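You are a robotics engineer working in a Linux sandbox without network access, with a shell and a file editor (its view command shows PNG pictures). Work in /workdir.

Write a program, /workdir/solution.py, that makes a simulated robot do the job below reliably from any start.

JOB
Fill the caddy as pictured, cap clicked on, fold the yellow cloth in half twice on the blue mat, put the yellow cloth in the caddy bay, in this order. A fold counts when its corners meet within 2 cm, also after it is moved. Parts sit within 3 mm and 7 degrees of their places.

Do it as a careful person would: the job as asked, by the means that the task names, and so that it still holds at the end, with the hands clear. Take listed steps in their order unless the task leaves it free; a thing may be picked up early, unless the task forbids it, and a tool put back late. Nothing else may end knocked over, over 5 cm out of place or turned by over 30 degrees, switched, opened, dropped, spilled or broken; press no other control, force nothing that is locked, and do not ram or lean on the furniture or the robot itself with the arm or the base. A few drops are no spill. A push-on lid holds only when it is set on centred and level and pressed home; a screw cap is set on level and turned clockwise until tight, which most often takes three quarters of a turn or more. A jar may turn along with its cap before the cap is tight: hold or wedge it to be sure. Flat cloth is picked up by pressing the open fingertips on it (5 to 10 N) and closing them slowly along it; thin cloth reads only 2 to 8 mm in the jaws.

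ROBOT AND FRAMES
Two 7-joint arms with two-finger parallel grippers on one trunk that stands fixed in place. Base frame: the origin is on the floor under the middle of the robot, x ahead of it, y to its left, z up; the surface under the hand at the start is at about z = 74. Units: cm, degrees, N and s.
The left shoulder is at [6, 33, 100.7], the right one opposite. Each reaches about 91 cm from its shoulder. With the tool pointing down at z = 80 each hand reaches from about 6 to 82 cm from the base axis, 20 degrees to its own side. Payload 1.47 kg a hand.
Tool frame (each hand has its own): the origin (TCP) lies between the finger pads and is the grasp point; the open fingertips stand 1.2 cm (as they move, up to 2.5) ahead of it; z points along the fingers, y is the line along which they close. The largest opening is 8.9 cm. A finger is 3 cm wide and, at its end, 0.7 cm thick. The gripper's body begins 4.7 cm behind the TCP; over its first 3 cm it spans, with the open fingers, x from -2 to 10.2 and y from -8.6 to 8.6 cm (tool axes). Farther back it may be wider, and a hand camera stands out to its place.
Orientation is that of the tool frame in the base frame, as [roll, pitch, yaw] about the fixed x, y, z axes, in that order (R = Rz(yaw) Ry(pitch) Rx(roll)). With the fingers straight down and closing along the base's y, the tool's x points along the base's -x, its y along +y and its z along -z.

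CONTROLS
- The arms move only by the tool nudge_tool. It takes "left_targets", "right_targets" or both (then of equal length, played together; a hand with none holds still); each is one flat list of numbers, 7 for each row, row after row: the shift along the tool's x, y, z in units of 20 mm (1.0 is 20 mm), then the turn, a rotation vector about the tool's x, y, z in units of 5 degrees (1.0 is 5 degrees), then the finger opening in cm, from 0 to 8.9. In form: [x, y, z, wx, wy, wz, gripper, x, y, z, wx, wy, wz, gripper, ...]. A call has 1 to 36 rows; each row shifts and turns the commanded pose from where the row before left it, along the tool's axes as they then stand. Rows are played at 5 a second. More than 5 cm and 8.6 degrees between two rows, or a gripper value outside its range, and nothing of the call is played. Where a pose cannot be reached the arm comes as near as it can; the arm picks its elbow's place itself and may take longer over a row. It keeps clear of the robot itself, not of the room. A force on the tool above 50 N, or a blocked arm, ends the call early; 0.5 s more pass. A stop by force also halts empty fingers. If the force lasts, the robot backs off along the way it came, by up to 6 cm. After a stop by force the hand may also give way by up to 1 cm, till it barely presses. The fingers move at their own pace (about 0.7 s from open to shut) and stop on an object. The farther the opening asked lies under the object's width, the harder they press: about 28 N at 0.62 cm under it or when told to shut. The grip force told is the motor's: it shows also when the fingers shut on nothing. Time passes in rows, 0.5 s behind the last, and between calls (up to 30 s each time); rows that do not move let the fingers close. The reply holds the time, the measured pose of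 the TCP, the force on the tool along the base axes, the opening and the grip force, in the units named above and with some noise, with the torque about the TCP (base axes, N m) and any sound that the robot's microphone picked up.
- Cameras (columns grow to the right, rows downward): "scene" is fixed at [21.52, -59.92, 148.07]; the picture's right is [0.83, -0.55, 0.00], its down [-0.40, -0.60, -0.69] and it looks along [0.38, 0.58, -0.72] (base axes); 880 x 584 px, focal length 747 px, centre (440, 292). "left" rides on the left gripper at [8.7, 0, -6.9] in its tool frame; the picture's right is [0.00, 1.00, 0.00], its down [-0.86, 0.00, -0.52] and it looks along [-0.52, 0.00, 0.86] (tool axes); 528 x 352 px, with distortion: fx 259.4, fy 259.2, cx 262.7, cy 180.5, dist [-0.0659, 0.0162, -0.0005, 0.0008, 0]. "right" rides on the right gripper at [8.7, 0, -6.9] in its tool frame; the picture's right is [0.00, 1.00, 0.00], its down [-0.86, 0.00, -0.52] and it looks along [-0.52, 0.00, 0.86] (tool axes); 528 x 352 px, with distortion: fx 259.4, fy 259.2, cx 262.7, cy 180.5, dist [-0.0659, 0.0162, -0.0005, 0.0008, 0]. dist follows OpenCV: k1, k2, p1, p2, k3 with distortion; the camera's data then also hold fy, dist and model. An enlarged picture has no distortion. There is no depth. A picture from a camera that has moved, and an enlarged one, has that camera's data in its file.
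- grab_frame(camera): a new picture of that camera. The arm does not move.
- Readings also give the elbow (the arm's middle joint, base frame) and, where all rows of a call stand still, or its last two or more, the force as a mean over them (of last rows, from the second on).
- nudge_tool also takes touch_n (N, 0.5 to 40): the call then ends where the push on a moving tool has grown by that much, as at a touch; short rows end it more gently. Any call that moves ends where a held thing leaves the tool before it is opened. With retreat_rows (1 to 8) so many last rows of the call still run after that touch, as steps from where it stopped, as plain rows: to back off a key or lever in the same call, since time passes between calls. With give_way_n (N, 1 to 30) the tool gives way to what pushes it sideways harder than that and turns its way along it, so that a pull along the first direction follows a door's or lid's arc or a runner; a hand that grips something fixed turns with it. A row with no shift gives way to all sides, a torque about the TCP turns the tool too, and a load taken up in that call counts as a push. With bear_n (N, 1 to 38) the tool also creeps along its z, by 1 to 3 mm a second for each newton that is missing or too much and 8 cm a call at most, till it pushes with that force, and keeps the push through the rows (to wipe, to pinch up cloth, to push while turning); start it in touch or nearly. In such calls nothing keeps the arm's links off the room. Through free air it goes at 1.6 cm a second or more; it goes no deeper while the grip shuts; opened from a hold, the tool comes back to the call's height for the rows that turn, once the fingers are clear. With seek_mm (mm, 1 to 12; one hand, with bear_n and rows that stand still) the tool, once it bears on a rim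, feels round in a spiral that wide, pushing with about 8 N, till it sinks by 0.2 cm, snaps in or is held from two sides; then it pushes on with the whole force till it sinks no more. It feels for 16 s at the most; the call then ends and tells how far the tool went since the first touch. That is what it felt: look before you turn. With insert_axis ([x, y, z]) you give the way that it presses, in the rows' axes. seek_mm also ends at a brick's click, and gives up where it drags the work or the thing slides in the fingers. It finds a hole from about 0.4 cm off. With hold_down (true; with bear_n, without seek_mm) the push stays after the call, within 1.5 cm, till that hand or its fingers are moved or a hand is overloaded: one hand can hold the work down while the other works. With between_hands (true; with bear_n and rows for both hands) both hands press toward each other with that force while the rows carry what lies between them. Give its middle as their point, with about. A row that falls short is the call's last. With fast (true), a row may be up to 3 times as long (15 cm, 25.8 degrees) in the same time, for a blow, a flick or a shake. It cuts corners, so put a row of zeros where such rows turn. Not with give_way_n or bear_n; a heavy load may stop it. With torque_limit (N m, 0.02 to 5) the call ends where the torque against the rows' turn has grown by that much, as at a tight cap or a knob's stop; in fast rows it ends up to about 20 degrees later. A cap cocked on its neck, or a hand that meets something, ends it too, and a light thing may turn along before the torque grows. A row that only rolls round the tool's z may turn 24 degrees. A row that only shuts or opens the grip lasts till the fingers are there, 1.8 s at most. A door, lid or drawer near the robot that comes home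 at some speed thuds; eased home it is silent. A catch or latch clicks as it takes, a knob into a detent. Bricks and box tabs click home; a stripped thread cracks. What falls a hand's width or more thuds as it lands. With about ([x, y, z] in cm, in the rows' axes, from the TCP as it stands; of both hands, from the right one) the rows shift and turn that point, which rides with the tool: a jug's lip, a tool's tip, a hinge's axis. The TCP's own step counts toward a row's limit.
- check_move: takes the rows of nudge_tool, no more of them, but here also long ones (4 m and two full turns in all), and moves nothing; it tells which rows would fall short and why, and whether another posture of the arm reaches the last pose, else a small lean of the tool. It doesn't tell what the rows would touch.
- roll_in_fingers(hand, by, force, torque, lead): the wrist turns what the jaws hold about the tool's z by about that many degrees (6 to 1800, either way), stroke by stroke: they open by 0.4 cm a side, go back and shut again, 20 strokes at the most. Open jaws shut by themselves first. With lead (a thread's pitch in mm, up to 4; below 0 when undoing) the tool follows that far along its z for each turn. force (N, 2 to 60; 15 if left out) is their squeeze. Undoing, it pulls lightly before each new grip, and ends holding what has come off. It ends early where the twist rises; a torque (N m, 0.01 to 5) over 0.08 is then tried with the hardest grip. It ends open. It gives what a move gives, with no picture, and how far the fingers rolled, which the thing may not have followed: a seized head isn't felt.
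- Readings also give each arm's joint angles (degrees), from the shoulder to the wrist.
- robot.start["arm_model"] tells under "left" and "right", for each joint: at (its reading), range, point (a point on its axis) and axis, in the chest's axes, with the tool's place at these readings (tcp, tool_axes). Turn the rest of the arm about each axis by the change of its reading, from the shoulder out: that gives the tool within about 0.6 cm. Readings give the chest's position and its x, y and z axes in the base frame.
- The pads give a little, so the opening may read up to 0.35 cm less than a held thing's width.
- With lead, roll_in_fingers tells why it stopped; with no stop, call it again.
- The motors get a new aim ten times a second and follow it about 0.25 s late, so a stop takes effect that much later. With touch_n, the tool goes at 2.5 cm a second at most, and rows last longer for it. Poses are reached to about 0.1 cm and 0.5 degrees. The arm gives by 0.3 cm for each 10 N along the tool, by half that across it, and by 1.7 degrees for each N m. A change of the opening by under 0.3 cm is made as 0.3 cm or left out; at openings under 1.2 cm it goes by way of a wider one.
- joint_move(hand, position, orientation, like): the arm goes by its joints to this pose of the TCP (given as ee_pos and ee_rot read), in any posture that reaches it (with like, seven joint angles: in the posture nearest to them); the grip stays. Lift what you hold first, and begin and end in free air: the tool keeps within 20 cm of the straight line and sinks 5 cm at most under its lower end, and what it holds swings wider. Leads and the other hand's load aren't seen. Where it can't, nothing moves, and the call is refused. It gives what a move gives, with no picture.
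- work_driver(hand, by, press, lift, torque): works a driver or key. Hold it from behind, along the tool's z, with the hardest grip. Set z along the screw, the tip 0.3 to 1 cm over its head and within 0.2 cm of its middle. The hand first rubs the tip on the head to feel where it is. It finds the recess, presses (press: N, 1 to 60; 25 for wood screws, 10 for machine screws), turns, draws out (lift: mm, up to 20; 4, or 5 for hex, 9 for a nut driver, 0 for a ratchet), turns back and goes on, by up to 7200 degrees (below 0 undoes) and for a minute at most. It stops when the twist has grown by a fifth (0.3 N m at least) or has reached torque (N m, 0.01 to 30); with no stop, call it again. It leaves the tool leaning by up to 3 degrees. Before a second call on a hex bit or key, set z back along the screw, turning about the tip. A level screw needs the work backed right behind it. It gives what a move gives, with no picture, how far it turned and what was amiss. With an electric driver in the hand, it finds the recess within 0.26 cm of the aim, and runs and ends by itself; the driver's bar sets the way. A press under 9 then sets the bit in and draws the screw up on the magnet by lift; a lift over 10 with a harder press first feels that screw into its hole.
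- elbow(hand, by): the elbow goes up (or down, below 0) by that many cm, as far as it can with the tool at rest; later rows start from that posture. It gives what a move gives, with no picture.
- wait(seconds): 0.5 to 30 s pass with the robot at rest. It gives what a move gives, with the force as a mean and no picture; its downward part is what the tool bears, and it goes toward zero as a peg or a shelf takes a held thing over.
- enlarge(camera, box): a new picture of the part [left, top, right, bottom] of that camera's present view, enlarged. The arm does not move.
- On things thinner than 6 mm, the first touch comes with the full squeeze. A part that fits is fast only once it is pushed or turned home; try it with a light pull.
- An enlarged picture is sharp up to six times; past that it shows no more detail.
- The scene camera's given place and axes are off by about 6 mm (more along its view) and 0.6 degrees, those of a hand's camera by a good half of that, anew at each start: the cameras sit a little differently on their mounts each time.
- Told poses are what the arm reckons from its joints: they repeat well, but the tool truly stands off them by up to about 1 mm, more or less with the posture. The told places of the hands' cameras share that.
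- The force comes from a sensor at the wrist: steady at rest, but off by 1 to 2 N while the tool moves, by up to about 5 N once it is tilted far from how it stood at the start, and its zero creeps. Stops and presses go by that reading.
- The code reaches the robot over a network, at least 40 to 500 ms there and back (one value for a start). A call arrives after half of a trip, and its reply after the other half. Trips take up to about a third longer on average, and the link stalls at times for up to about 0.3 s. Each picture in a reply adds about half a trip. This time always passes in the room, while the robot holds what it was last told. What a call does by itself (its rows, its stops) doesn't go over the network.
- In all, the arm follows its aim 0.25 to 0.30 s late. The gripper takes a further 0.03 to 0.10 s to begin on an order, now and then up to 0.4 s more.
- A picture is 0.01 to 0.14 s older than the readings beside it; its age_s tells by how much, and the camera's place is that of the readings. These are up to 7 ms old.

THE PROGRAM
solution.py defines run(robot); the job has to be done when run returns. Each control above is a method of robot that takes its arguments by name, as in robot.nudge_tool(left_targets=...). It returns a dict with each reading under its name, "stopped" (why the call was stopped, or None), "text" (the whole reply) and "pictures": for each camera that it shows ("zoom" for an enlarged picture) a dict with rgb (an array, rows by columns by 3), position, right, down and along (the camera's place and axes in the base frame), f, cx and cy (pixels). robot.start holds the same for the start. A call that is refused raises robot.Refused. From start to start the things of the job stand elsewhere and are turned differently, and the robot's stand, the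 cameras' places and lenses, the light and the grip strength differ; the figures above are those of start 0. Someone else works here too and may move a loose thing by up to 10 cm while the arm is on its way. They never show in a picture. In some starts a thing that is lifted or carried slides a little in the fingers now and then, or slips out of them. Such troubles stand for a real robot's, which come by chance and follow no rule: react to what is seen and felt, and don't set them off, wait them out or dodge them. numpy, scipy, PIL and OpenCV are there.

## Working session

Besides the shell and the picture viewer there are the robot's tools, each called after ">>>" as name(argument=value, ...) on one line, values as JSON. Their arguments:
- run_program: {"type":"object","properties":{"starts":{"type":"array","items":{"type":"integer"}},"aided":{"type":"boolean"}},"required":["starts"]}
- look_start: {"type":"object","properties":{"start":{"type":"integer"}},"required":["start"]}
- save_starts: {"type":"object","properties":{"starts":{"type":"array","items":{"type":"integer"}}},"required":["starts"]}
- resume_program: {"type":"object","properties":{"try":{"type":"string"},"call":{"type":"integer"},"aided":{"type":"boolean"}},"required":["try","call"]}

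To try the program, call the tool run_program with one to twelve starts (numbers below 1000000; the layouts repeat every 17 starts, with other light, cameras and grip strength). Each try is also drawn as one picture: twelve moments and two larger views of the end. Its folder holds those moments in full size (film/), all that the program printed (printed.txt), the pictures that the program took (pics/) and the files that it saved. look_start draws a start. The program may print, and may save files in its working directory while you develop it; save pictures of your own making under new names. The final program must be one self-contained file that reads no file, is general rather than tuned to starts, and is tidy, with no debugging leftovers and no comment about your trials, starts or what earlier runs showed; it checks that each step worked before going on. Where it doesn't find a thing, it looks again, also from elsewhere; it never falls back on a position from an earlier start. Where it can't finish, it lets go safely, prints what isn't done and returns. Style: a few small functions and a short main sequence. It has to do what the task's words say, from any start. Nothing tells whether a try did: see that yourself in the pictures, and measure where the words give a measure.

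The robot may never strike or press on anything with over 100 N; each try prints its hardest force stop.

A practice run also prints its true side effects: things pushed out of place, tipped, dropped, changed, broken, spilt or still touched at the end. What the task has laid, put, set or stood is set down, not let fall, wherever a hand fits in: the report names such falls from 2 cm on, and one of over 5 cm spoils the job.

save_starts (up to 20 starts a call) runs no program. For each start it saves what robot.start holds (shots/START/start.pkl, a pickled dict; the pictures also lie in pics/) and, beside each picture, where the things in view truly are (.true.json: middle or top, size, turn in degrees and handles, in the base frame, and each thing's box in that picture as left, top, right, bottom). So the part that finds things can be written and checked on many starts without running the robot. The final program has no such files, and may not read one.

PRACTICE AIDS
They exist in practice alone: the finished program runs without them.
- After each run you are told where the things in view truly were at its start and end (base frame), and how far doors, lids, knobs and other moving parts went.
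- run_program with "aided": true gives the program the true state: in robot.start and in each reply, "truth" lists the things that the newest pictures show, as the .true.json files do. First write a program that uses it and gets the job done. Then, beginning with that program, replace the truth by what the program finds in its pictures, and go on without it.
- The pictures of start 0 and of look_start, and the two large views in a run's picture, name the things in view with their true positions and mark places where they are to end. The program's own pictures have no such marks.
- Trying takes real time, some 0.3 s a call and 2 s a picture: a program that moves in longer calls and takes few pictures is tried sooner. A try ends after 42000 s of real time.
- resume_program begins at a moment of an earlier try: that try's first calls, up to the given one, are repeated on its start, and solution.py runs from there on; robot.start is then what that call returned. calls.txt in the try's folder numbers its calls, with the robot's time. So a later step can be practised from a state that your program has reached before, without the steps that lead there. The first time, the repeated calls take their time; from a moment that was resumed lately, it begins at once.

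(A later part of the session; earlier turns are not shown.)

```bash
cd /workdir && sed -n 1,620p solution.py
```

```text
"""Fill the cleaning caddy, fold the yellow cloth twice on the blue mat and lay it in the caddy's bay.

Units are cm, degrees and N, in the base frame.  A hand's attitude is a yaw (where its camera side
points) and a lean (a level vector, in degrees, toward which the fingertips swing out).
"""
import re
from collections import namedtuple
from contextlib import suppress
from itertools import product

import cv2
import numpy as np
from scipy.ndimage import gaussian_filter1d, maximum_filter1d, minimum_filter1d
from scipy.optimize import least_squares
from scipy.spatial.transform import Rotation

TABLE = 74.0
HANDS = ("left", "right")
SHOULDER = {"left": np.array([6, 33, 100.7]), "right": np.array([6, -33, 100.7])}
WRIST_BACK, WRIST_REACH = 24, 68.5
OPEN, GIVE = 8.9, 0.042
CARRY = TABLE + 19
PARK = {"left": np.array([35, 46, 104.0]), "right": np.array([42, -24, 104.0])}
CAMERA, CLEAR_SIGHT = np.array([8.7, 0, -6.9]), np.array([-0.33, 0, 0.944])
UPRIGHT = np.zeros(2)
AHEAD, LEFT, UP = np.array([1.0, 0]), np.array([0, 1.0]), np.array([0, 0, 1.0])


class Stuck(Exception):
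    """A step could not be finished."""


class Upset(Exception):
    """A move was cut short by a knock, a slip or the arm's reach."""


# ---------------------------------------------------------------- geometry

def at(xy, z):
    return np.array([xy[0], xy[1], z], float)


def at_level(vectors):
    return np.c_[vectors, np.zeros(len(vectors))]


def length(v):
    return np.linalg.norm(v, axis=-1)


def unit(v):
    return v / np.maximum(length(v), 1e-9)[..., None]


def angle(v):
    return np.degrees(np.arctan2(v[1], v[0]))


def heading(degrees):
    return np.stack([np.cos(np.radians(degrees)), np.sin(np.radians(degrees))], -1)


def sloping(degrees, slope):
    """Unit vectors with these headings and this upward part."""
    return at_level(heading(degrees)) * np.sqrt(1 - slope ** 2) + UP * slope


def wrap(degrees):
    return (degrees + 180) % 360 - 180


def across(v):
    """The level vector turned a quarter turn to the left."""
    return np.stack([-v[..., 1], v[..., 0]], -1)


def placed(points, pose):
    """Points given in a frame that stands at pose (x, y, yaw), in the base frame."""
    out = np.array(points, float)
    ahead = heading(pose[2])
    out[..., :2] = pose[:2] + out[..., :1] * ahead + out[..., 1:2] * across(ahead)
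    return out


def seen_from(pose, points):
    """The x and y of these points in a frame that stands at pose."""
    ahead = heading(pose[2])
    return (points[..., :2] - pose[:2]) @ np.stack([ahead, across(ahead)], -1)


def tool_axes(yaw, lean):
    swing = Rotation.from_rotvec([lean[1], -lean[0], 0], degrees=True)
    return (swing * Rotation.from_euler("xyz", [180, 0, yaw], degrees=True)).as_matrix()


def attitude(axes):
    """The yaw and lean of these tool axes."""
    lean = unit(axes[:2, 2]) * np.degrees(np.arccos(np.clip(-axes[2, 2], -1, 1)))
    return -angle((tool_axes(0, lean).T @ axes)[:, 0]), lean


def fingertip(opening):
    """How far the fingertips stand ahead of the TCP."""
    return 5.5 * np.sqrt(1 - ((opening / 2 - 0.9) / 5.5) ** 2) - 3


def reaches(hand, point, lean):
    wrist = point - WRIST_BACK * tool_axes(0, lean)[:, 2] - SHOULDER[hand]
    return length(wrist) <= WRIST_REACH


def lean_to_reach(hand, point, axis=None, lean=UPRIGHT):
    """This lean with the least added (along axis, else away from the shoulder) that brings the point within reach."""
    outward = unit(point[:2] - SHOULDER[hand][:2])
    axis = outward if axis is None else axis * np.sign(axis @ outward)
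    return lean + axis * next((tilt for tilt in range(40) if reaches(hand, point, lean + axis * tilt)), 40)


# ---------------------------------------------------------------- pictures

class Shot:
    """A picture with its camera; mount (3 shifts, 3 turns) corrects the camera's told place, cast its colours."""

    def __init__(self, picture, mount, cast=1):
        self.picture, self.cast = picture, cast
        self.rgb = np.ascontiguousarray(picture["rgb"], np.float32)
        self.remount(mount)

    def remount(self, mount):
        axes = np.array([self.picture[name] for name in ("right", "down", "along")], float)
        self.eye = np.array(self.picture["position"], float) + mount[:3] @ axes
        self.axes = Rotation.from_rotvec(mount[3:], degrees=True).as_matrix() @ axes

    def pixel(self, points):
        seen = (points - self.eye) @ self.axes.T
        x, y = np.moveaxis(np.clip(seen[..., :2] / np.maximum(seen[..., 2:], 0.1), -1.6, 1.6), -1, 0)
        k1, k2, p1, p2, k3 = self.picture.get("dist", [0] * 5)
        r2 = x * x + y * y
        gain = 1 + r2 * (k1 + r2 * (k2 + r2 * k3))
        x, y = (x * gain + 2 * p1 * x * y + p2 * (r2 + 2 * x * x),
                y * gain + 2 * p2 * x * y + p1 * (r2 + 2 * y * y))
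        f = self.picture["f"]
        return np.stack([self.picture["cx"] + f * x, self.picture["cy"] + self.picture.get("fy", f) * y], -1)

    def colour(self, points):
        """The colours at these points; black outside the picture."""
        pixels = self.pixel(points).astype(np.float32).reshape(-1, 2)
        padded = np.resize(pixels, (len(pixels) // 1000 + 1, 1000, 2))
        colours = cv2.remap(self.rgb, padded, None, cv2.INTER_LINEAR).reshape(-1, 3)
        return colours[:len(pixels)].reshape(points.shape) / self.cast


def grid(centre, half, step, z):
    """Points on a level square, indexed by x, then y."""
    offsets = np.arange(-half, half + step / 2, step)
    x, y = np.meshgrid(centre[0] + offsets, centre[1] + offsets, indexing="ij")
    return np.stack([x, y, np.full_like(x, z)], -1)


def has_colour(rgb, hue, spread, saturation):
    hsv = cv2.cvtColor(np.ascontiguousarray(rgb, np.float32).reshape(-1, 1, 3), cv2.COLOR_RGB2HSV).reshape(rgb.shape)
    return (abs(wrap(hsv[..., 0] - hue)) < spread) & (hsv[..., 1] > saturation) & (hsv[..., 2] > 30)


# ---------------------------------------------------------------- arms

class Arms:
    """Moves the hands through waypoints: dicts with any of p, xy, z, yaw, lean and grip."""

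    FIELDS = {"p": slice(0, 3), "xy": slice(0, 2), "z": 2, "yaw": 3, "lean": slice(4, 6), "grip": 6}

    def __init__(self, robot):
        self.robot, self.reply = robot, robot.start
        self.grip = {hand: min(self.width(hand), OPEN) for hand in HANDS}
        self.mount, self.cast = {hand: np.zeros(6) for hand in HANDS}, {hand: 1 for hand in HANDS}
        self.aimed, self.clicked, self.watching = {}, False, None

    def position(self, hand):
        return np.array(self.reply[hand + "_ee_pos"], float)

    def width(self, hand):
        return self.reply[hand + "_gripper_width"]

    def force(self, hand):
        return np.array(self.reply[hand + "_wrist_force"], float)

    def state(self, hand):
        """x, y, z, yaw, lean (2) and grip that the next row starts from."""
        if hand in self.aimed:
            return self.aimed[hand].copy()
        yaw, lean = attitude(Rotation.from_euler("xyz", self.reply[hand + "_ee_rot"], degrees=True).as_matrix())
        wound = self.reply[hand + "_joint angles"][6] * (1 if hand == "left" else -1)
        wound += angle(self.position(hand) - SHOULDER[hand])
        return np.r_[self.position(hand), wound + wrap(yaw - wound), lean, self.grip[hand]]

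    def _path(self, ways, step, turn=7):
        now = {hand: self.state(hand) for hand in ways}
        path = {hand: [] for hand in ways}
        for waypoints in zip(*ways.values()):
            goal = {hand: now[hand].copy() for hand in ways}
            for hand, waypoint in zip(ways, waypoints):
                for name, value in waypoint.items():
                    goal[hand][self.FIELDS[name]] = value
            gaps = [goal[hand] - now[hand] for hand in ways]
            count = int(max(max(length(gap[:3]) / step, length(gap[3:6]) / turn) for gap in gaps)) + 1
            for hand in ways:
                states = np.linspace(now[hand], goal[hand], count + 1)[1:]
                states[:, 6] = goal[hand][6]
                path[hand] += list(states)
            now = goal
        return path

    def _rows(self, hand, states):
        rows, before = [], self.state(hand)
        for state in states:
            axes = tool_axes(before[3], before[4:6])
            turn = Rotation.from_matrix(axes.T @ tool_axes(state[3], state[4:6])).as_rotvec(degrees=True)
            rows += [*(state[:3] - before[:3]) @ axes / 2, *turn / 5, state[6]]
            before = state
        return [float(number) for number in rows]

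    def move(self, ways, step=4.5, **options):
        """Plays the hands' waypoints together; False if a touch that was asked for ended the move."""
        path = self._path(ways, step)
        for first in range(0, len(next(iter(path.values()))), 36):
            piece = {hand: states[first:first + 36] for hand, states in path.items()}
            rows = {hand + "_targets": self._rows(hand, states) for hand, states in piece.items()}
            self.reply = self.robot.nudge_tool(**rows, **options)
            self.clicked |= re.search("heard:.*(snap|click)", self.reply["text"]) is not None
            for hand, states in piece.items():
                self.grip[hand], self.aimed[hand] = states[-1][6], states[-1]
                pressing = length(self.force(hand)) > 4 and length(self.position(hand) - states[-1][:3]) < 3
                if self.reply["stopped"] or "bear_n" in options or not pressing:
                    del self.aimed[hand]
                if "bear_n" in options and not self.reply["stopped"]:
                    self.aimed[hand] = self.state(hand) - np.eye(7)[2] * GIVE * options["bear_n"]
            if self.reply["stopped"]:
                if "seek_mm" in options or "touch_n" in options and "as much as was asked" in self.reply["stopped"]:
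                    return False
                raise Upset(self.reply["stopped"])
            if "out of reach" in self.reply["text"] and any(length(self.position(hand) - piece[hand][-1][:3]) > 3 for hand in piece):
                raise Upset("a hand fell short")
        return True

    def go(self, hand, *waypoints, **options):
        return self.move({hand: waypoints}, **options)

    def can(self, ways):
        """Whether the hands would get through these waypoints."""
        rows = {hand + "_targets": self._rows(hand, states) for hand, states in self._path(ways, 9, 14).items()}
        return "fall short" not in self.robot.check_move(**rows)["text"]

    def unwind(self, hand):
        """Goes to the hand's parking place with the elbow up and the wrist in the middle of its range."""
        swing = float(angle(PARK[hand] - SHOULDER[hand])) * (-1 if hand == "left" else 1)
        self.aimed.pop(hand, None)
        try:
            self.reply = self.robot.joint_move(hand=hand, position=PARK[hand].tolist(), orientation=[180, 0, 0],
                                               like=[swing, 0, 0, 115, 0, 65, swing])
        except self.robot.Refused:
            self.go(hand, dict(p=PARK[hand], yaw=0, lean=UPRIGHT))

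    def look(self, hand):
        self.watching = hand
        return Shot(self.robot.grab_frame(camera=hand)["pictures"][hand], self.mount[hand], self.cast[hand])

    def enlarge(self, shot, points):
        """An enlarged picture of these points in the last shot."""
        hand, pixels = self.watching, np.clip(shot.pixel(points.reshape(-1, 3)), 0, shot.rgb.shape[1::-1])
        box = [int(number) for number in (*pixels.min(0), *pixels.max(0))]
        return Shot(self.robot.enlarge(camera=hand, box=box)["pictures"]["zoom"], self.mount[hand], self.cast[hand])

    def look_at(self, hand, xy, distance=44, yaw=0):
        """A picture from that far off, with xy in the middle of what the fingers leave free."""
        for tilt in range(45):
            lean = heading(yaw) * 15 + unit(xy - SHOULDER[hand][:2]) * tilt
            point = at(xy, TABLE) - tool_axes(yaw, lean) @ (CAMERA + distance * CLEAR_SIGHT)
            if reaches(hand, point, lean):
                break
        self.rise(hand)
        self.go(hand, dict(p=point, yaw=yaw, lean=lean, grip=OPEN))
        return self.look(hand)

    def above(self, hand, z):
        """The waypoint over the hand's place, at least this high."""
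        point = at(self.position(hand), max(self.position(hand)[2], z))
        return dict(p=point, lean=lean_to_reach(hand, point, lean=self.state(hand)[4:6]))

    def rise(self, hand):
        if self.position(hand)[2] < CARRY - 1:
            self.go(hand, self.above(hand, CARRY))

    def park(self, hand):
        self.rise(hand)
        if length(self.position(hand) - PARK[hand]) > 1:
            self.go(hand, dict(p=PARK[hand], yaw=0, lean=UPRIGHT, grip=OPEN))
            if abs(self.reply[hand + "_joint angles"][2]) > 15:
                self.unwind(hand)

    def park_all_but(self, *busy):
        for hand in HANDS:
            if hand not in busy:
                self.park(hand)


# ---------------------------------------------------------------- finding the caddy, the mat and the parts

# bands: (bottom, top, radius, top face in sight, has the part's colour); socket: place in the row of rings
Part = namedtuple("Part", "name radius height holds colour bands socket ring")
POT = Part("putty pot", 2.35, 4.2, [5.2], (132, 35, 0.2), [(3.35, 4.2, 2.35, True, True)], 6.59, 2.54)
SWAB = Part("swab tube", 1.3, 8.0, [6.3, 8], (26, 9, 0.45),
            [(7.0, 8.0, 1.3, True, True), (3.0, 5.9, 1.2, False, True)], 1.28, 1.48)
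BRUSH = Part("dust brush", 1.05, 8.8, [5.6, 7.4, 9], (354, 27, 0.36),
             [(0.15, 5.2, 0.85, False, True), (6.2, 8.2, 1.05, True, False)], -2.615, 1.13)
SPRAY = Part("screen spray", 1.7, 10.6, [6.8, 8.4], (200, 11, 0.2),
             [(0.15, 2.7, 1.67, False, True), (7.3, 7.8, 1.67, True, True)], -7.12, 1.94)
CAP = Part("spray cap", 1.3, 2.8, [3.3], (223, 12, 0.2), [(0.1, 2.7, 1.3, True, True)], -7.12, None)
Sighting = namedtuple("Sighting", "score foot axis")
SURE, LIKELY = 1.08, 0.9
WIDE, SNUG = 1.8, 0.7
SOCKETED = (POT, SWAB, BRUSH, SPRAY)
SOCKET_ROW, DIVIDER, BAY = 9.59, 6.13, -3.5
RIM = np.array([9.65, 13.14])
FLOOR, RING_TOP, RIM_TOP = TABLE + 0.4, TABLE + 2.36, TABLE + 2.6
MAT_HALF, MAT_TOP = np.array([19.0, 20.5]), TABLE + 0.1
RACK = np.array([9, -48.5])
MAT_BLUE = (215, 14, 0.35)


def best_of(scored, default=None):
    return max(scored, key=lambda one: one.score, default=default)


def caddy_lines():
    """Points on the bright top edges of the caddy (rings, rim, divider) and the level normals there."""
    points, normals = [], []
    for part in SOCKETED:
        for normal in heading(np.arange(0, 360, 20 / part.ring)):
            points.append(at((part.socket, SOCKET_ROW) + normal * part.ring, RING_TOP))
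            normals.append(normal)
    for y in (RIM[1], DIVIDER, -RIM[1]):
        for x in np.arange(-8.5, 8.6, 0.5):
            points.append((x, y, RIM_TOP))
            normals.append(LEFT)
    for x in (RIM[0], -RIM[0]):
        for y in np.arange(-12, 12.1, 0.5):
            points.append((x, y, RIM_TOP))
            normals.append(AHEAD)
    return np.array(points), at_level(normals)


CADDY_POINTS, CADDY_NORMALS = caddy_lines()


def on_caddy(points, pose):
    """Caddy points in the base frame; pose is x, y, yaw and two slopes, for it may rest on the mat's edge."""
    points = np.array(points, float)
    points[..., 2] += (points[..., :2] @ pose[3:] + abs(pose[3:]) @ RIM) / 100
    return placed(points, pose)


def match_caddy(shots, near, half, yaws):
    """The caddy's rough pose: where its edges best cover the pictures' thin bright lines."""
    step, size = 0.2, 85
    plan = grid(near, half + size * step, step, RIM_TOP)
    greys = [np.log(shot.colour(plan).min(-1) + 20) for shot in shots]
    lines = sum(np.minimum(cv2.morphologyEx(grey, cv2.MORPH_TOPHAT, np.ones((5, 5), np.uint8)), 0.2) for grey in greys)
    lines = cv2.GaussianBlur(lines, (0, 0), 1) - cv2.GaussianBlur(lines, (0, 0), 4)
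    best = (-np.inf, None)
    for yaw in yaws:
        cells = np.rint(placed(CADDY_POINTS, np.array([0, 0, yaw]))[:, :2] / step).astype(int) + size
        stencil = np.zeros((2 * size + 1,) * 2, np.float32)
        stencil[tuple(cells.T)] = 1
        _, score, _, (j, i) = cv2.minMaxLoc(cv2.matchTemplate(lines, stencil, cv2.TM_CCORR))
        best = max(best, (score, (*plan[i + size, j + size, :2], yaw, 0, 0)))
    return np.array(best[1])


def trace_caddy(shot, pose, span):
    """Which of the caddy's edge points have a bright line within span of them, and its pixels."""
    offsets = np.arange(-span - 0.16, span + 0.17, 0.02)
    normals = placed(CADDY_NORMALS, np.array([0, 0, pose[2]]))
    probes = on_caddy(CADDY_POINTS, pose)[:, None] + normals[:, None] * offsets[:, None]
    grey = shot.colour(probes).min(-1)
    slope = np.gradient(np.log(grey + 20), axis=1) / 0.02
    rise, fall = slope[:, :-16], -slope[:, 16:]
    best = (np.minimum(rise, fall) + 0.3 * (rise + fall)).argmax(1)
    rows = np.arange(len(best))
    seen = (np.minimum(rise, fall)[rows, best] > 0.25) & (grey.min(1) > 0) & (grey[rows, best + 8] > 70)
    return seen, shot.pixel(probes[rows, best + 8])[seen]


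def edge_errors(shot, pose, seen, pixels):
    """How far (cm) the traced pixels lie beside the caddy's edges."""
    points = on_caddy(CADDY_POINTS[seen], pose)
    normals = placed(CADDY_NORMALS[seen], np.array([0, 0, pose[2]]))
    here = shot.pixel(points)
    square = across(shot.pixel(points + 0.1 * np.cross(normals, [0, 0, 1])) - here)
    scale = ((shot.pixel(points + 0.1 * normals) - here) * square).sum(1)
    return 0.1 * ((pixels - here) * square).sum(1) / np.where(scale == 0, 1, scale)


def fit_caddy(shots, pose, mount=None):
    """Refines the pose and, if given, the camera's mount; also tells the share of edge points that agree."""
    def errors(values):
        if mount is not None:
            for shot in shots:
                shot.remount(values[5:])
        return np.concatenate([(values[3:5] - pose[3:]) * stiffness, values[5:] * 0.2]
                              + [edge_errors(shot, values[:5], *trace) for shot, trace in zip(shots, traces)])

    stiffness = 1 if mount is None else 0.1
    values, traces = np.r_[pose, [] if mount is None else mount], []
    for span in (0.9, 0.6, 0.3, 0.2):
        traces = [trace_caddy(shot, values[:5], span) for shot in shots]
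        if sum(seen.sum() for seen, _ in traces) < 30:
            return values, 0
        values = least_squares(errors, values, loss="cauchy", f_scale=span / 5).x
    return values, (abs(errors(values)) < 0.08).sum() / len(CADDY_POINTS) / len(shots)


def follow_caddy(shot, last, least):
    """The caddy's pose, given where it stood last, if this picture shows at least this share of it; else None."""
    rough = match_caddy([shot], last, 13, last[2] + np.arange(-42, 43, 3.0))
    pose, share = fit_caddy([shot], np.r_[rough[:3], last[3:]])
    return pose if share > least else None


def socket_of(part, caddy):
    return on_caddy([part.socket, SOCKET_ROW, FLOOR], caddy)


def find_mat(shots):
    """The middle of the mat, which lies square to the robot, or None."""
    step = 0.25
    plan = grid((60, 10), 50, step, TABLE + 0.1)
    blue = np.zeros(plan.shape[:2], bool)
    for shot in shots:
        blue |= has_colour(shot.colour(plan), *MAT_BLUE)
    size = np.rint(2 * MAT_HALF / step).astype(int)
    stencil = np.pad(np.ones(size, np.float32), 6, constant_values=-1)
    _, score, _, (j, i) = cv2.minMaxLoc(cv2.matchTemplate(blue.astype(np.float32), stencil, cv2.TM_CCORR))
    return plan[i + 6, j + 6, :2] + MAT_HALF - step / 2 if score > 0.5 * size.prod() else None


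def find_edge(shot, mat):
    """The x of the table's front edge: where its bright top ends in front of the mat."""
    plan = grid(mat - (22, 12), 6, 0.05, TABLE)[40:-65]
    grey = np.log(shot.colour(plan).mean(-1) + 20)
    return plan[3 + np.median(grey[6:] - grey[:-6], axis=1).argmax(), 0, 0]


def model_of(part, hidden, lying):
    """Short lines on the part's edges, each one's end (1: top, -1: foot) and points in its colour; x is toward the camera."""
    lines, coloured, near = [], [], at_level(heading(np.linspace(-70, 70, 9)))
    for bottom, top, radius, lid, tinted in part.bands:
        bottom = max(bottom, hidden)
        lines += [(n * radius + UP * z, np.cross(UP, n), end) for z, end in ((bottom, -(bottom < 0.2)), (top, lid)) for n in near]
        lines += [(n * radius + UP * z, UP, 0) for n in at_level([LEFT, -LEFT])
                  for z in np.arange(0.3 if lying and len(part.bands) == 1 else bottom + 0.25, top, 0.5)]
        if tinted:
            coloured += [n * radius * 0.9 + UP * z for n in near[1::2] for z in np.linspace(bottom, top, 5)[1:-1]]
            coloured += [at(n * radius * 0.8, top) for n in heading(np.arange(-120, 121, 30)) if lid and not lying]
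    return *map(np.array, zip(*lines)), np.array(coloured)


def part_frames(shot, feet, axes):
    sides = unit(np.cross(axes, shot.eye - feet))
    return np.stack([np.cross(sides, axes), sides, axes], 1)


def edge_steps(shot, feet, axes, model, margin):
    """How much the colour changes across each edge of the model; an end that faces the camera shows its far rim."""
    points, directions, ends, _ = model
    frames, facing = part_frames(shot, feet, axes), np.sign(((shot.eye - feet) * axes).sum(1))
    mirror = np.where((ends == facing[:, None])[..., None], (-1, 1, 1), 1)
    points = feet[:, None] + points * mirror @ frames
    aside = margin * unit(np.cross(directions * mirror @ frames, points - shot.eye))
    return length(np.log(shot.colour(points + aside) + 20) - np.log(shot.colour(points - aside) + 20))


def match_part(shots, part, feet, axes, hidden=0):
    """Of these poses for the part, the one that best fits all the pictures, refined; its lowest cm may be hidden."""
    feet, axes = (values.reshape(-1, 3) for values in np.broadcast_arrays(feet, axes))
    model = model_of(part, hidden, lying=axes[0, 2] < 0.7)
    share = np.mean([has_colour(shot.colour(feet[:, None] + model[3] @ part_frames(shot, feet, axes)), *part.colour)
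                     for shot in shots], (0, 2))
    if share.max() <= 0.4:
        return Sighting(0, feet[0], axes[0])
    feet, axes, share = (values[share > max(0.4, share.max() - 0.3)] for values in (feet, axes, share))

    def scores(feet, axes, margin):
        return np.minimum([edge_steps(shot, feet, axes, model, margin) / 0.4 for shot in shots], 1).mean((0, 2))

    best = (scores(feet, axes, 0.25) + 0.3 * share).argmax()
    foot, axis, share = feet[best], axes[best], share[best]
    for half, step, margin in ((0.4, 0.08, 0.12), (0.12, 0.02, 0.06)):
        turns = np.unique(sloping(angle(axis) + np.linspace(-20, 20, 7) * half, axis[2]), axis=0)
        feet, axes = (values.reshape(-1, 3) for values in np.broadcast_arrays(grid(foot, half, step, foot[2])[..., None, :], turns))
        best = np.sqrt([edge_steps(shot, feet, axes, model, margin) for shot in shots]).mean((0, 2)).argmax()
        foot, axis = feet[best], axes[best]
    return Sighting(scores(foot[None], axis[None], 0.2)[0] + 0.3 * share, foot, axis)


def find_lying(shots, part, places, rise):
    """How the part most likely lies with its axis rising by this angle and its first coloured band over one of these places."""
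    (level, slope), band = heading(rise), sum(part.bands[0][:2]) / 2
    places = places + UP * (part.radius * level + max(band * slope, (band - part.height) * slope))
    tinted = has_colour(shots[-1].colour(places + UP * 0.8 * part.radius * level), *part.colour)
    places = np.r_[places[:1], places[tinted][::1 + tinted.sum() // 3000]]
    axes = sloping(np.arange(0, 360, 12), slope)
    return match_part(shots, part, places[:, None] - axes * band, axes)


def find_part(shots, part, places, rises):
    """The part standing or lying flat or, less likely, upside down, on top of the caddy's walls or leaning on them."""
    plain = best_of([match_part(shots, part, places, UP), find_lying(shots, part, places, 0)])
    if plain.score > SURE:
        return plain
    odd = [find_lying(shots, part, places, way * rise) for rise in rises for way in (1, -1)]
    odd += [find_lying(shots, part, places + UP * (RIM_TOP - FLOOR), 0)]
    odd += [match_part(shots, part, places + UP * part.height, -UP)] if part is POT else []
    return best_of([plain] + [sighting._replace(score=sighting.score - 0.1) for sighting in odd])


# ---------------------------------------------------------------- finding the cloth

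class Cloth:
    """The cloth's outline, anticlockwise seen from above, as a picture shows it at height z."""

    STEP = 0.1

    def __init__(self, shot, near, z):
        self.shot, self.z = shot, z
        plan = grid(near, 36, self.STEP, z)
        red, green, blue = np.moveaxis(shot.colour(plan), -1, 0)
        yellow = ((np.minimum(red, green) - blue) / (red + 15) > 0.4).astype(np.uint8)
        rings, _ = cv2.findContours(yellow, cv2.RETR_EXTERNAL, cv2.CHAIN_APPROX_NONE)
        ring = max(rings, key=cv2.contourArea, default=np.zeros((1, 1, 2), np.int32))
        self.area = cv2.contourArea(ring) * self.STEP ** 2
        ring = gaussian_filter1d(plan[ring[:, 0, 1], ring[:, 0, 0], :2], 1.5, axis=0, mode="wrap")
        way = np.cumsum(length(ring - np.roll(ring, 1, 0))) + 1e-6
        even = np.arange(0, way[-1], self.STEP)
        self.ring = np.stack([np.interp(even, way, values, period=way[-1]) for values in ring.T], -1)
        self._measure()

    def _measure(self):
        """The box around the outline, and its corners with their angles."""
        middle, sides, turn = cv2.minAreaRect(self.ring.astype(np.float32))
        self.middle, self.turn = np.array(middle), (turn + 45) % 90 - 45
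        self.depth, self.width = np.ptp(seen_from(np.r_[middle, self.turn], self.ring), axis=0)
        self.fullness = self.area / max(np.prod(sides), 1)
        index = np.arange(len(self.ring))
        self.angles = (angle((self.walk(index, -2.5) - self.ring).T) - angle((self.walk(index, 2.5) - self.ring).T)) % 360
        self.corners = np.flatnonzero(self.angles == minimum_filter1d(self.angles, 25, mode="wrap"))

    def walk(self, index, distance):
        """The point that far along the outline."""
        return self.ring[(index + round(distance / self.STEP)) % len(self.ring)]

    def corner(self, degrees):
        """The index of the sharp corner that lies farthest in this direction."""
        return max(self.corners, key=lambda index: self.ring[index] @ heading(degrees) + 100 * (self.angles[index] < 128))

    def grip_at(self, index, way):
        """Where to pinch the edge that leaves this corner (way 1: anticlockwise), and the edge's direction."""
        tip = self.ring[index]
        along, side = (unit(self.walk(index, sign * 3.5) - self.walk(index, sign * 0.4)) for sign in (way, -way))
        inward = way * across(along)
        skew = np.clip(side @ along / max(side @ inward, 0.1), -0.2, 0.5)
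        return tip + inward * 2.35 + along * (1 + 2.35 * skew), along

    def direction(self, index, first, last):
        """The outline's mean direction between these distances along it."""
        return unit(np.linspace(-1, 1, 40) @ [self.walk(index, distance) for distance in np.linspace(first, last, 40)])

    def tip(self, outward):
        """Where the two edges would meet that run to the corner in this direction."""
        index = (self.ring @ outward).argmax()
        (start, along), (other, side) = ((self.walk(index, 7 * way), self.direction(index, 4 * way, 11 * way)) for way in (1, -1))
        return start + along * ((other - start) @ across(side)) / (along @ across(side))

    def skew(self):
        """By how many degrees the side edges lean to the left of square with the near edge."""
        corners = [(self.corner(self.turn - way * 135), way) for way in (1, -1)]
        return np.degrees(np.mean([-way * self.direction(index, 3 * way, 20 * way) @ self.direction(index, -4 * way, -25 * way)
                                   for index, way in corners]))

    def is_rectangle(self, width, depth, fullness):
        """Whether width and depth lie in these ranges and the outline fills so much of its box."""
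        return width[0] < self.width < width[1] and depth[0] < self.depth < depth[1] and self.fullness > fullness

    def fringe(self, shot, centre, half):
        """How far inside the outline the edges of the upper layers lie in this square, as an enlarged picture shows them."""
        plan = grid(centre, half, 0.05, self.z)
        grey, steps = np.log(shot.colour(plan)[..., :2].sum(-1) + 20), 0
        for turn in np.arange(0, 180, 7.5):
            along, aside = np.moveaxis(seen_from(np.array([0, 0, turn]), grid((0, 0), 24, 1, 0)), -1, 0)
            line = np.exp(-along ** 2 / 200) * aside * (8 * np.exp(-aside ** 2 / 3) - np.exp(-aside ** 2 / 12))
            steps = np.maximum(steps, abs(cv2.filter2D(grey, -1, 2 * line / abs(line).sum())))
        ring = self.ring.astype(np.float32)
        return max((cv2.pointPolygonTest(ring, point[:2], True) for point in plan[steps > 0.045][::3]), default=0)


# ---------------------------------------------------------------- filling the caddy

Grasp = namedtuple("Grasp", "score point yaw lean opening")


class Bench:
    """What is known of the things on the table."""

    VIEWS = ((-3, -24, 0), (6, -30, 25), (-7, -28, -50), (-5, -12, 60), (8, -12, 0), (-6, -42, 20), (-4, 5, 0))

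    def __init__(self, arms):
        self.arms, self.loose, self.seated = arms, {}, []
        shots = [Shot(arms.robot.start["pictures"][hand], np.zeros(6)) for hand in HANDS]
        for hand in HANDS:
            arms.unwind(hand)
        self.mat = self._find_mat(shots)
```

```bash
cd /workdir && sed -n 620,1040p solution.py
```

```text
        self.mat = self._find_mat(shots)
        self.cloth = self.touched = self.mat + (0, 25)
        self._find_caddy()
        self.edge = find_edge(arms.look_at("right", self.mat - (13, 12), 32), self.mat)

    def _find_mat(self, shots):
        for xy in ((58, 15), (45, 15), (68, 10)):
            if find_mat(shots) is None:
                shots.append(self.arms.look_at("left", np.array(xy)))
        self.arms.park("left")
        if find_mat(shots) is None:
            raise Stuck("the mat was not found")
        return find_mat(shots)

    def _view(self, x, y, yaw):
        return self.arms.look_at("right", np.array([self.mat[0] + x, y]), yaw=yaw)

    def _find_caddy(self):
        """Finds the caddy, the parts around it and, from three sides of it, how the right camera truly sits and sees white."""
        for views in (self.VIEWS[:3], self.VIEWS[3:], self.VIEWS):
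            wide = [self._view(*view) for view in views]
            rough = match_caddy(wide, (self.mat[0], -20), 28, np.arange(-180, 180, 3.0))
            middle = on_caddy([0, 4, RIM_TOP], rough)[:2]
            near = [self.arms.look_at("right", middle, 32, yaw) for yaw in (-70, 15, 100)]
            rough = match_caddy(near, rough, 12, rough[2] + np.arange(-30, 31, 2.0))
            values, share = fit_caddy(wide + near, rough, np.zeros(6))
            if share > 0.55:
                self.arms.mount["right"], self.caddy = values[5:], values[:5]
                white = np.median([shot.colour(on_caddy(grid((0, BAY), 6, 1, FLOOR), self.caddy)) for shot in near], (0, 1, 2))
                for shot in wide + near:
                    shot.cast = self.arms.cast["right"] = white / white.mean()
                for part in (*SOCKETED, CAP):
                    self.note(part, [match_part([shot], part, self.places(self.caddy, 42), UP) for shot in wide + near])
                return
        raise Stuck("the caddy was not found")

    def note(self, part, sightings):
        """Keeps the best of these sightings of the part; False if none is good enough."""
        best = best_of(sightings)
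        if best.score > LIKELY:
            self.loose[part.name] = best
        return best.score > LIKELY

    def follow(self, shot, least=0.25):
        """Keeps up with the caddy, which someone may have moved; False if the picture doesn't show it."""
        caddy = follow_caddy(shot, self.caddy, least)
        self.caddy = self.caddy if caddy is None else caddy
        return caddy is not None

    def places(self, near, half, step=0.3):
        """Places around this one where a loose part may be: not at the leaflet, the phones or a filled socket."""
        feet = grid(near, half, step, TABLE).reshape(-1, 3)
        x, y = (feet[:, :2] - self.mat).T
        feet[(abs(x) < MAT_HALF[0]) & (abs(y) < MAT_HALF[1]), 2] = MAT_TOP
        feet[(abs(seen_from(self.caddy, feet)) < RIM).all(1), 2] = FLOOR
        free = (x > -21.5) & ((x < 19) | (y < -23)) & ((x < RACK[0]) | (y > RACK[1]))
        for part in self.seated:
            free &= length(feet - socket_of(part, self.caddy)) > part.radius + 1
        return feet[free]

    def survey(self, wanted, first):
        """Looks over the table from one place after another till the wanted part is surely seen."""
        sightings = []
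        for view in np.roll(self.VIEWS, -first, 0):
            shot = self._view(*view)
            self.follow(shot)
            places = self.places(self.caddy, 42)
            found = {part.name: match_part([shot], part, places, UP) for part in (*SOCKETED, CAP) if part not in self.seated}
            self.loose.update({name: sighting for name, sighting in found.items() if sighting.score > SURE})
            sightings.append(found[wanted.name] if found[wanted.name].score > SURE else find_part([shot], wanted, places, (25, 55)))
            if best_of(sightings).score > SURE:
                break
        if not self.note(wanted, sightings):
            raise Stuck(f"the {wanted.name} was not found")

    def obstacles(self, *but):
        """Points on what stands about, carried on downward, since the hand comes from above."""
        tops = list(on_caddy(CADDY_POINTS[CADDY_POINTS[:, 2] == RIM_TOP], self.caddy))
        for part in (*SOCKETED, CAP):
            if part not in but and (part in self.seated or part.name in self.loose):
                _, foot, axis = (0, seat_of(part, self.caddy), UP) if part in self.seated else self.loose[part.name]
                tops += list(hull_of(part, foot, axis))
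        tops += [at(self.mat + (20 + 0.35 * z, y), TABLE + z) for y in range(-24, 25, 2) for z in range(2, 27, 2)]
        tops += [at(self.mat + RACK + step * way, TABLE + 6) for step in range(20) for way in (AHEAD, -LEFT)]
        tops = np.concatenate([np.array(tops) - UP * drop for drop in (0, 1.5, 3, 4.5, 6)])
        return tops[tops[:, 2] > TABLE]

    def free_spots(self, part, points):
        """The best places to set the part down, each with a small score for room and nearness; the cap shows badly on the mat."""
        spots = self.places(self.mat + (8, -26), 21, 3.5)
        spots = spots[(length(spots - SHOULDER["right"]) < 80) & (spots[:, 0] > self.edge + 10)]
        spots = [(min(length(points - spot).min(), spot[0] - self.edge - 5, 10) / 20 - length(spot - SHOULDER["right"]) / 200, spot)
                 for spot in spots if spot[2] <= (TABLE if part is CAP else MAT_TOP) and length(points - spot).min() > 4]
        return sorted(spots, key=lambda one: -one[0])[:25]


def seat_of(part, caddy):
    """Where the part's foot belongs."""
    return socket_of(part, caddy) + UP * (8.3 if part is CAP else 0)


def hull_of(part, foot, axis):
    """Points on rings around the part, from its foot to its top."""
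    side = at(heading(angle(axis) + 90), 0)
    ring = heading(np.arange(0, 360, 30)) @ [side, np.cross(axis, side)] * part.radius
    return np.concatenate([foot + axis * height + ring for height in np.linspace(0, part.height, 5)])


def clearance(points, position, axes, opening):
    """The least distance from the hand to the points; below 0, how deep one of them lies in it."""
    local = (points - position) @ axes
    local[:, 1] = abs(local[:, 1])
    pad, tip = opening / 2, fingertip(opening)
    boxes = np.array([[(-1.5, pad - 0.3, tip - 1.5), (1.5, pad + 0.8, tip)],
                      [(-1.5, pad - 0.3, tip - 3.8), (1.5, pad + 1.5, tip - 1.5)],
                      [(-1.9, -9, -4.7), (1.9, pad + 3.6, tip - 3.8)],
                      [(-2.2, -9, -9), (10.5, max(pad + 4.2, 6.5), -4.7)],
                      [(-7, -9, -30), (11, 7, -9)]])
    gaps = np.maximum(boxes[:, :1] - local, local - boxes[:, 1:])
    return (length(np.maximum(gaps, 0)) + np.minimum(gaps.max(-1), 0)).min()


def tilted(yaw, tilt):
    return tool_axes(yaw, heading(yaw) * tilt)


def rate_grasp(points, point, yaw, tilt, opening):
    """The right hand's grasp with a score: above 0 if it is in reach and has room, the higher the easier it is."""
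    outward = angle(point - SHOULDER["right"])
    turn, lean, axes = wrap(yaw - outward), heading(yaw) * tilt, tilted(yaw, tilt)
    wrist = point - WRIST_BACK * axes[:, 2] - SHOULDER["right"]
    usable = abs(turn) < 155 and length(wrist[:2]) > 20 and reaches("right", at(point, CARRY), lean)
    room = min(clearance(points, point, axes, opening), 1.2) if usable else -9
    awkward = abs(turn - 30) / 600 + abs(tilt) / 120
    return Grasp(room - abs(room) * awkward, point, outward + turn, lean, opening)


def roomiest_grasp(points, point, tilt, opening):
    return best_of(rate_grasp(points, point, yaw, tilt, opening) for yaw in range(0, 360, 10))


def plan_grasps(bench, part):
    """How to hold the standing part where it is and in its seat; tilt and height are the same for both."""
    foot, seat = bench.loose[part.name].foot, seat_of(part, bench.caddy)
    around, beside = bench.obstacles(part), bench.obstacles(part, SPRAY if part is CAP else part)
    for room in (WIDE, SNUG):
        plans = [(roomiest_grasp(around, foot + UP * hold, tilt, 2 * part.radius + room),
                  roomiest_grasp(beside, seat + UP * hold, tilt, 2 * part.radius + SNUG), hold)
                 for hold in part.holds for tilt in range(0, 46, 5)]
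        pick, place, hold = max(plans, key=lambda plan: min(plan[0].score, plan[1].score) - plan[2] / 30)
        if pick.score > (0 if room == WIDE else -0.4) and place.score > -0.7:
            return pick, place, hold
    raise Stuck(f"there is no room for the hand at the {part.name}")


def look_down(arms, xy, yaw, z=TABLE + 15):
    """A slanting picture of what is under the right hand's fingers."""
    lean = lean_to_reach("right", at(xy, z))
    arms.go("right", dict(p=at(xy - lean * 0.12, z), yaw=yaw, lean=lean, grip=OPEN))
    return arms.look("right")


def locate(bench, part, swing):
    """Looks at the loose part closely from two sides; False if it isn't there."""
    _, foot, axis = bench.loose[part.name]
    middle = foot + axis * part.height / 2
    outward = angle(middle - SHOULDER["right"])
    shots = [look_down(bench.arms, middle[:2], outward + swing + turn) for turn in (-45, 45)]
    found = bench.note(part, [find_part(shots, part, bench.places(middle, 7), range(12, 80, 8))])
    if found and part is CAP:
        tell_cap_ends(bench, shots[1])
    return found


def tell_cap_ends(bench, shot):
    """Looks at the cap's upper or far end: if that is dark, it is the open one, the cap's foot."""
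    score, foot, axis = bench.loose[CAP.name]
    middle, half = foot + axis * CAP.height / 2, CAP.height / 2
    if axis[2] < 1:
        axis = axis * np.sign(axis[2] or axis @ (middle - SHOULDER["right"]))
        shot = look_down(bench.arms, middle[:2], angle(axis))
    facing = part_frames(shot, middle[None], axis[None])[0, 0]
    end, side = shot.colour(middle + np.array([axis * half + UP * 0.3, facing * CAP.radius])).sum(1)
    axis = -axis if end < 0.65 * side else axis
    bench.loose[CAP.name] = Sighting(score, middle - axis * half, axis)


def holds(arms, part):
    return abs(arms.width("right") - 2 * part.radius + 0.3) < 0.65


def over(grasp, z):
    return dict(p=at(grasp.point, z), yaw=grasp.yaw, lean=grasp.lean)


def let_go(arms, opening):
    arms.go("right", dict(z=arms.position("right")[2] + 0.05), dict(grip=opening), {}, arms.above("right", CARRY), step=3)


def height_to_pass(points, held, xy, axes, opening):
    """The least z of the TCP at which the hand has room and the held points (tool axes) pass over what stands below."""
    hanging = held @ axes.T
    below = length(points[:, None, :2] - xy - hanging[:, :2]) < 1.4
    z = np.max(points[:, 2:] - hanging[:, 2], where=below, initial=RIM_TOP - hanging[:, 2].min()) + 2
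    return next((z for z in np.arange(z, CARRY) if clearance(points, at(xy, z), axes, opening) > 0.8), CARRY)


def way_across(points, hull, pick, place):
    """Waypoints from over one grasp to over the other, kept low so that a part that slips has not far to fall."""
    held, shares = (hull - pick.point) @ tool_axes(pick.yaw, pick.lean), np.linspace(0, 1, 13)
    steps = np.linspace(*[(*grasp.point[:2], grasp.yaw, grasp.lean @ heading(grasp.yaw)) for grasp in (pick, place)], len(shares))
    ways = []
    for bow in (0, 6, -6):
        xys = steps[:, :2] + np.outer(np.sin(np.pi * shares) * bow, across(unit(steps[-1, :2] - steps[0, :2])))
        zs = maximum_filter1d([height_to_pass(points, held, xy, tilted(*step[2:]), pick.opening) for xy, step in zip(xys, steps)], 3)
        way = [dict(p=at(xy, z), yaw=yaw, lean=heading(yaw) * tilt) for xy, z, (yaw, tilt) in zip(xys, zs, steps[:, 2:])]
        ways.append((zs.mean() + abs(bow) / 6 + sum(not reaches("right", stop["p"], stop["lean"]) for stop in way), way))
    return min(ways, key=lambda one: one[0])[1]


def carry(bench, part, pick, place):
    """Comes down on the part from above, grips it and carries it over its new place."""
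    arms, way = bench.arms, way_across(bench.obstacles(part), hull_of(part, *bench.loose[part.name][1:]), pick, place)
    arms.go("right", dict(over(pick, TABLE + 16), grip=pick.opening), dict(z=max(pick.point[2] + 3, TABLE + part.height + 3.5)))
    if not arms.go("right", dict(p=pick.point), step=1.5, touch_n=4):
        raise Upset("the hand met something")
    arms.go("right", dict(p=pick.point), dict(grip=2 * part.radius - 1.3))
    if not holds(arms, part):
        raise Upset("the part is not in the fingers")
    arms.go("right", way[0], {}, *way[1:], step=3)


def set_down(arms, grasp):
    """Lowers the part, which is over the grasp's place, till it bears and lets it go."""
    arms.go("right", dict(z=grasp.point[2] + 2.5), step=3)
    arms.go("right", dict(z=grasp.point[2] - 0.8), step=0.6, touch_n=3)
    let_go(arms, grasp.opening)


def grasp_fallen(points, part, foot, axis, goal):
    """The best grasp of the fallen part from which a tilt of the hand makes its axis rise by the goal; and that tilt."""
    rise, floor = np.degrees(np.arcsin(axis[2])), hull_of(part, foot, axis)[:, 2].min()
    turns = [(turn, 1) for turn in range(0, 360, 10)] if rise == -90 else [(0, 1), (180, -1)]
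    turns += [(90, 0), (-90, 0)] if part is POT and goal == rise else []
    plans = [(Grasp(-9, *[None] * 4), None)]
    for (turn, way), tilt, share in product(turns, range(-30, 61, 10), (0.55, 0.75, 0.35) if part.height > 5 else (0.55,)):
        yaw, spot = angle(axis) + turn, foot + axis * max(part.height * share, 1.8)
        axes, new_tilt = tilted(yaw, tilt), tilt + way * (goal - rise)
        for sink in (min(spot[2] - floor, part.radius) - 0.25, 0.7 if way else -1.1) if -30 <= new_tilt <= 60 else ():
            point = spot + UP * (1.5 * abs(axes[2, 0]) - sink) - axes[:, 2] * fingertip(2 * part.radius)
            plans.append((rate_grasp(points, point, yaw, tilt, 2 * part.radius + 1), new_tilt))
    return max(plans, key=lambda plan: plan[0].score)


def turn_over(bench, part):
    """Stands a fallen part up or, if there is no room for that, lays it down where there is."""
    points, (_, foot, axis) = bench.obstacles(part), bench.loose[part.name]
    for goal in (90, 0):
        (pick, tilt), plans = grasp_fallen(points, part, foot, axis, goal), []
        for (bonus, spot), yaw in product(bench.free_spots(part, points), range(0, 360, 20)) if pick.score > 0 else ():
            swing = tilted(yaw, tilt) @ tool_axes(pick.yaw, pick.lean).T
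            new_axis = UP if goal else at((swing @ axis)[:2], 0)
            new_foot = spot if goal else spot + UP * part.radius - new_axis * part.height / 2
            place = rate_grasp(points, new_foot + swing @ (pick.point - foot), yaw, tilt, pick.opening)
            if place.score > 0 and (goal or grasp_fallen(points, part, new_foot, new_axis, 90)[0].score > 0.3):
                plans.append(place._replace(score=place.score + bonus))
        if plans:
            carry(bench, part, pick, best_of(plans))
            set_down(bench.arms, best_of(plans))
            return bench.arms.unwind("right")
    roll_out(bench, part)


def presses_on(points, spot):
    """Ways to put the shut fingertips on this spot; leaning ones bear with a corner."""
    return [rate_grasp(points, spot - tilted(yaw, tilt) @ (-1.3 * (tilt > 0), 0, fingertip(0)), yaw, tilt, 0)
            for yaw, tilt in product(range(0, 360, 10), range(0, 46, 5))]


def roll_out(bench, part):
    """Rolls a lying part that is too close to something toward its freer side, under the shut fingertips."""
    arms, points, (_, foot, axis) = bench.arms, bench.obstacles(part), bench.loose[part.name]
    aside = max((at(heading(angle(axis) + turn), 0) for turn in (90, -90)),
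                key=lambda side: grasp_fallen(points, part, foot + 2 * side, axis, 0)[0].score)
    top = foot + UP * part.radius + aside * max(1.7 - part.radius, 0)
    press = max((press for share in (0.5, 0.3, 0.7) for press in presses_on(points, top + axis * part.height * share)),
                key=lambda press: press.score + 0.3 * abs(heading(press.yaw) @ aside[:2]))
    if press.score < -0.3:
        raise Stuck(f"the fallen {part.name} is out of reach")
    arms.go("right", dict(over(press, TABLE + 16), grip=0), dict(z=press.point[2] + 2))
    arms.go("right", dict(z=press.point[2] - 0.6), step=0.5, touch_n=2)
    arms.go("right", dict(p=arms.position("right") + aside * 1.6 * part.radius - UP * 0.1), step=0.5)
    arms.rise("right")


def lower_into_seat(bench, part, grasp, hold):
    """Lowers the held part into its seat, after a look that shows the seat still under it; True if it comes to bear in there."""
    arms, seat = bench.arms, grasp.point - UP * hold
    for back in (None, 0, 10, 16):
        if back is not None:
            seat = seat_of(part, bench.caddy)
            arms.go("right", dict(z=CARRY), dict(over(grasp, CARRY), xy=seat[:2] + unit(bench.caddy[:2] - seat[:2]) * back), step=3)
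        seen = bench.follow(arms.look("right"))
        if not holds(arms, part):
            raise Upset("the part is not in the fingers")
        if not seen or length(seat_of(part, bench.caddy) - seat) > 1:
            continue
        goal = seat_of(part, bench.caddy) + UP * hold
        arms.go("right", dict(xy=goal[:2]), dict(p=goal + UP * 3.4), step=3)
        arms.go("right", dict(p=goal - UP * 0.6), step=0.6, touch_n=6)
        if arms.position("right")[2] > goal[2] + 0.6:
            arms.go("right", {}, {}, bear_n=8, seek_mm=4, insert_axis=[float(v) for v in -tool_axes(grasp.yaw, grasp.lean)[2]])
        rest = arms.position("right")[2] - goal[2]
        if rest < (0.6 if part is CAP else 1.2):
            return rest > -0.42
    return False


def push_till_click(arms, force):
    """Pushes down with this force, or till the arm is blocked, unless the click has been heard."""
    for _ in range(2):
        if not arms.clicked and arms.force("right")[2] < 0.8 * force:
            with suppress(Upset):
                arms.go("right", dict(z=arms.state("right")[2] - 0.05 * force), step=0.25, touch_n=force)


def press_cap(bench):
    """Pushes the cap home with the shut fingertips on its top."""
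    arms = bench.arms
    press = best_of(presses_on(bench.obstacles(CAP, SPRAY), seat_of(CAP, bench.caddy) + UP * CAP.height))
    arms.go("right", dict(over(press, CARRY + 1), grip=0.6), dict(z=press.point[2] + 2))
    arms.go("right", dict(z=press.point[2] - 0.5), step=0.6, touch_n=4)
    push_till_click(arms, 40)
    arms.rise("right")


def is_seated(bench, part):
    """Whether a slanting look from one side or another shows the part upright in its seat."""
    outward = angle(seat_of(part, bench.caddy) - SHOULDER["right"])
    for turn in (70, -70, 0, 140):
        shot = look_down(bench.arms, seat_of(part, bench.caddy)[:2] + heading(outward + turn) * 3, outward + turn, CARRY + 1)
        bench.follow(shot)
        seat = seat_of(part, bench.caddy)
        score, foot, _ = match_part([shot], part, grid(seat, 1.2, 0.3, seat[2]), UP, hidden=0 if part is CAP else 2.2)
        if score > LIKELY - 0.1 and length(foot - seat) < 0.8:
            return True
    return False


def carry_to_seat(bench, part):
    """Takes the standing part to its seat, or, if it won't go in, to a free place."""
    arms = bench.arms
    pick, place, hold = plan_grasps(bench, part)
    try:
        carry(bench, part, pick, place)
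        if lower_into_seat(bench, part, place, hold):
            if part is CAP:
                push_till_click(arms, 28)
            return let_go(arms, place.opening)
    except Upset:
        if not holds(arms, part):
            raise
    points = bench.obstacles(part)
    aside = best_of((roomiest_grasp(points, spot + UP * hold, length(pick.lean), pick.opening)
                     for _, spot in bench.free_spots(part, points)[:5]), default=pick)
    arms.go("right", dict(z=CARRY), over(aside, CARRY), step=3)
    set_down(arms, aside)


def recover(arms, part):
    """After an upset: lowers what the right hand still holds till it bears, lets go and straightens the arm."""
    if holds(arms, part):
        arms.go("right", dict(z=TABLE + 1), step=1.5, touch_n=3)
    let_go(arms, max(2 * part.radius + 1, arms.grip["right"]))
    arms.unwind("right")


def put_in_caddy(bench, part):
    bench.arms.clicked = False
    for attempt in range(10):
        try:
            bench.survey(part, attempt)
            if not locate(bench, part, (0, 30, -30)[attempt % 3]):
                continue
            if bench.loose[part.name].axis[2] < 1:
                turn_over(bench, part)
                continue
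            carry_to_seat(bench, part)
        except Upset:
            recover(bench.arms, part)
        if is_seated(bench, part):
            return bench.seated.append(part)
    raise Stuck(f"the {part.name} is not in its place")


def fill_caddy(bench):
    for part in (*SOCKETED, CAP):
        put_in_caddy(bench, part)
    for _ in range(2):
        if not bench.arms.clicked:
            press_cap(bench)
    if not bench.arms.clicked:
        raise Stuck("the cap did not click on")


# ---------------------------------------------------------------- handling cloth

SIDE, LAYER = 29.5, 0.13
OVERHANG, BITE = 1.9, 0.5
CLEAR_OF_BODY = 12
Pinch = namedtuple("Pinch", "spot yaw lean")


def see_cloth(bench, z=MAT_TOP + 0.1, distance=46):
    """The cloth's outline, from a picture that has all of it; looks elsewhere if it isn't where it was left."""
    arms = bench.arms
    for elsewhere in ((0, 18), (0, -8), (-5, -25), (5, 28), (8, -30), (-8, 0), (0, 18)):
        hand = "left" if bench.cloth[1] > work_place(bench)[1] + 21 else "right"
        arms.park_all_but(hand)
        cloth = Cloth(arms.look_at(hand, bench.cloth, distance), bench.cloth, z)
        bench.follow(cloth.shot, 0.35)
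```

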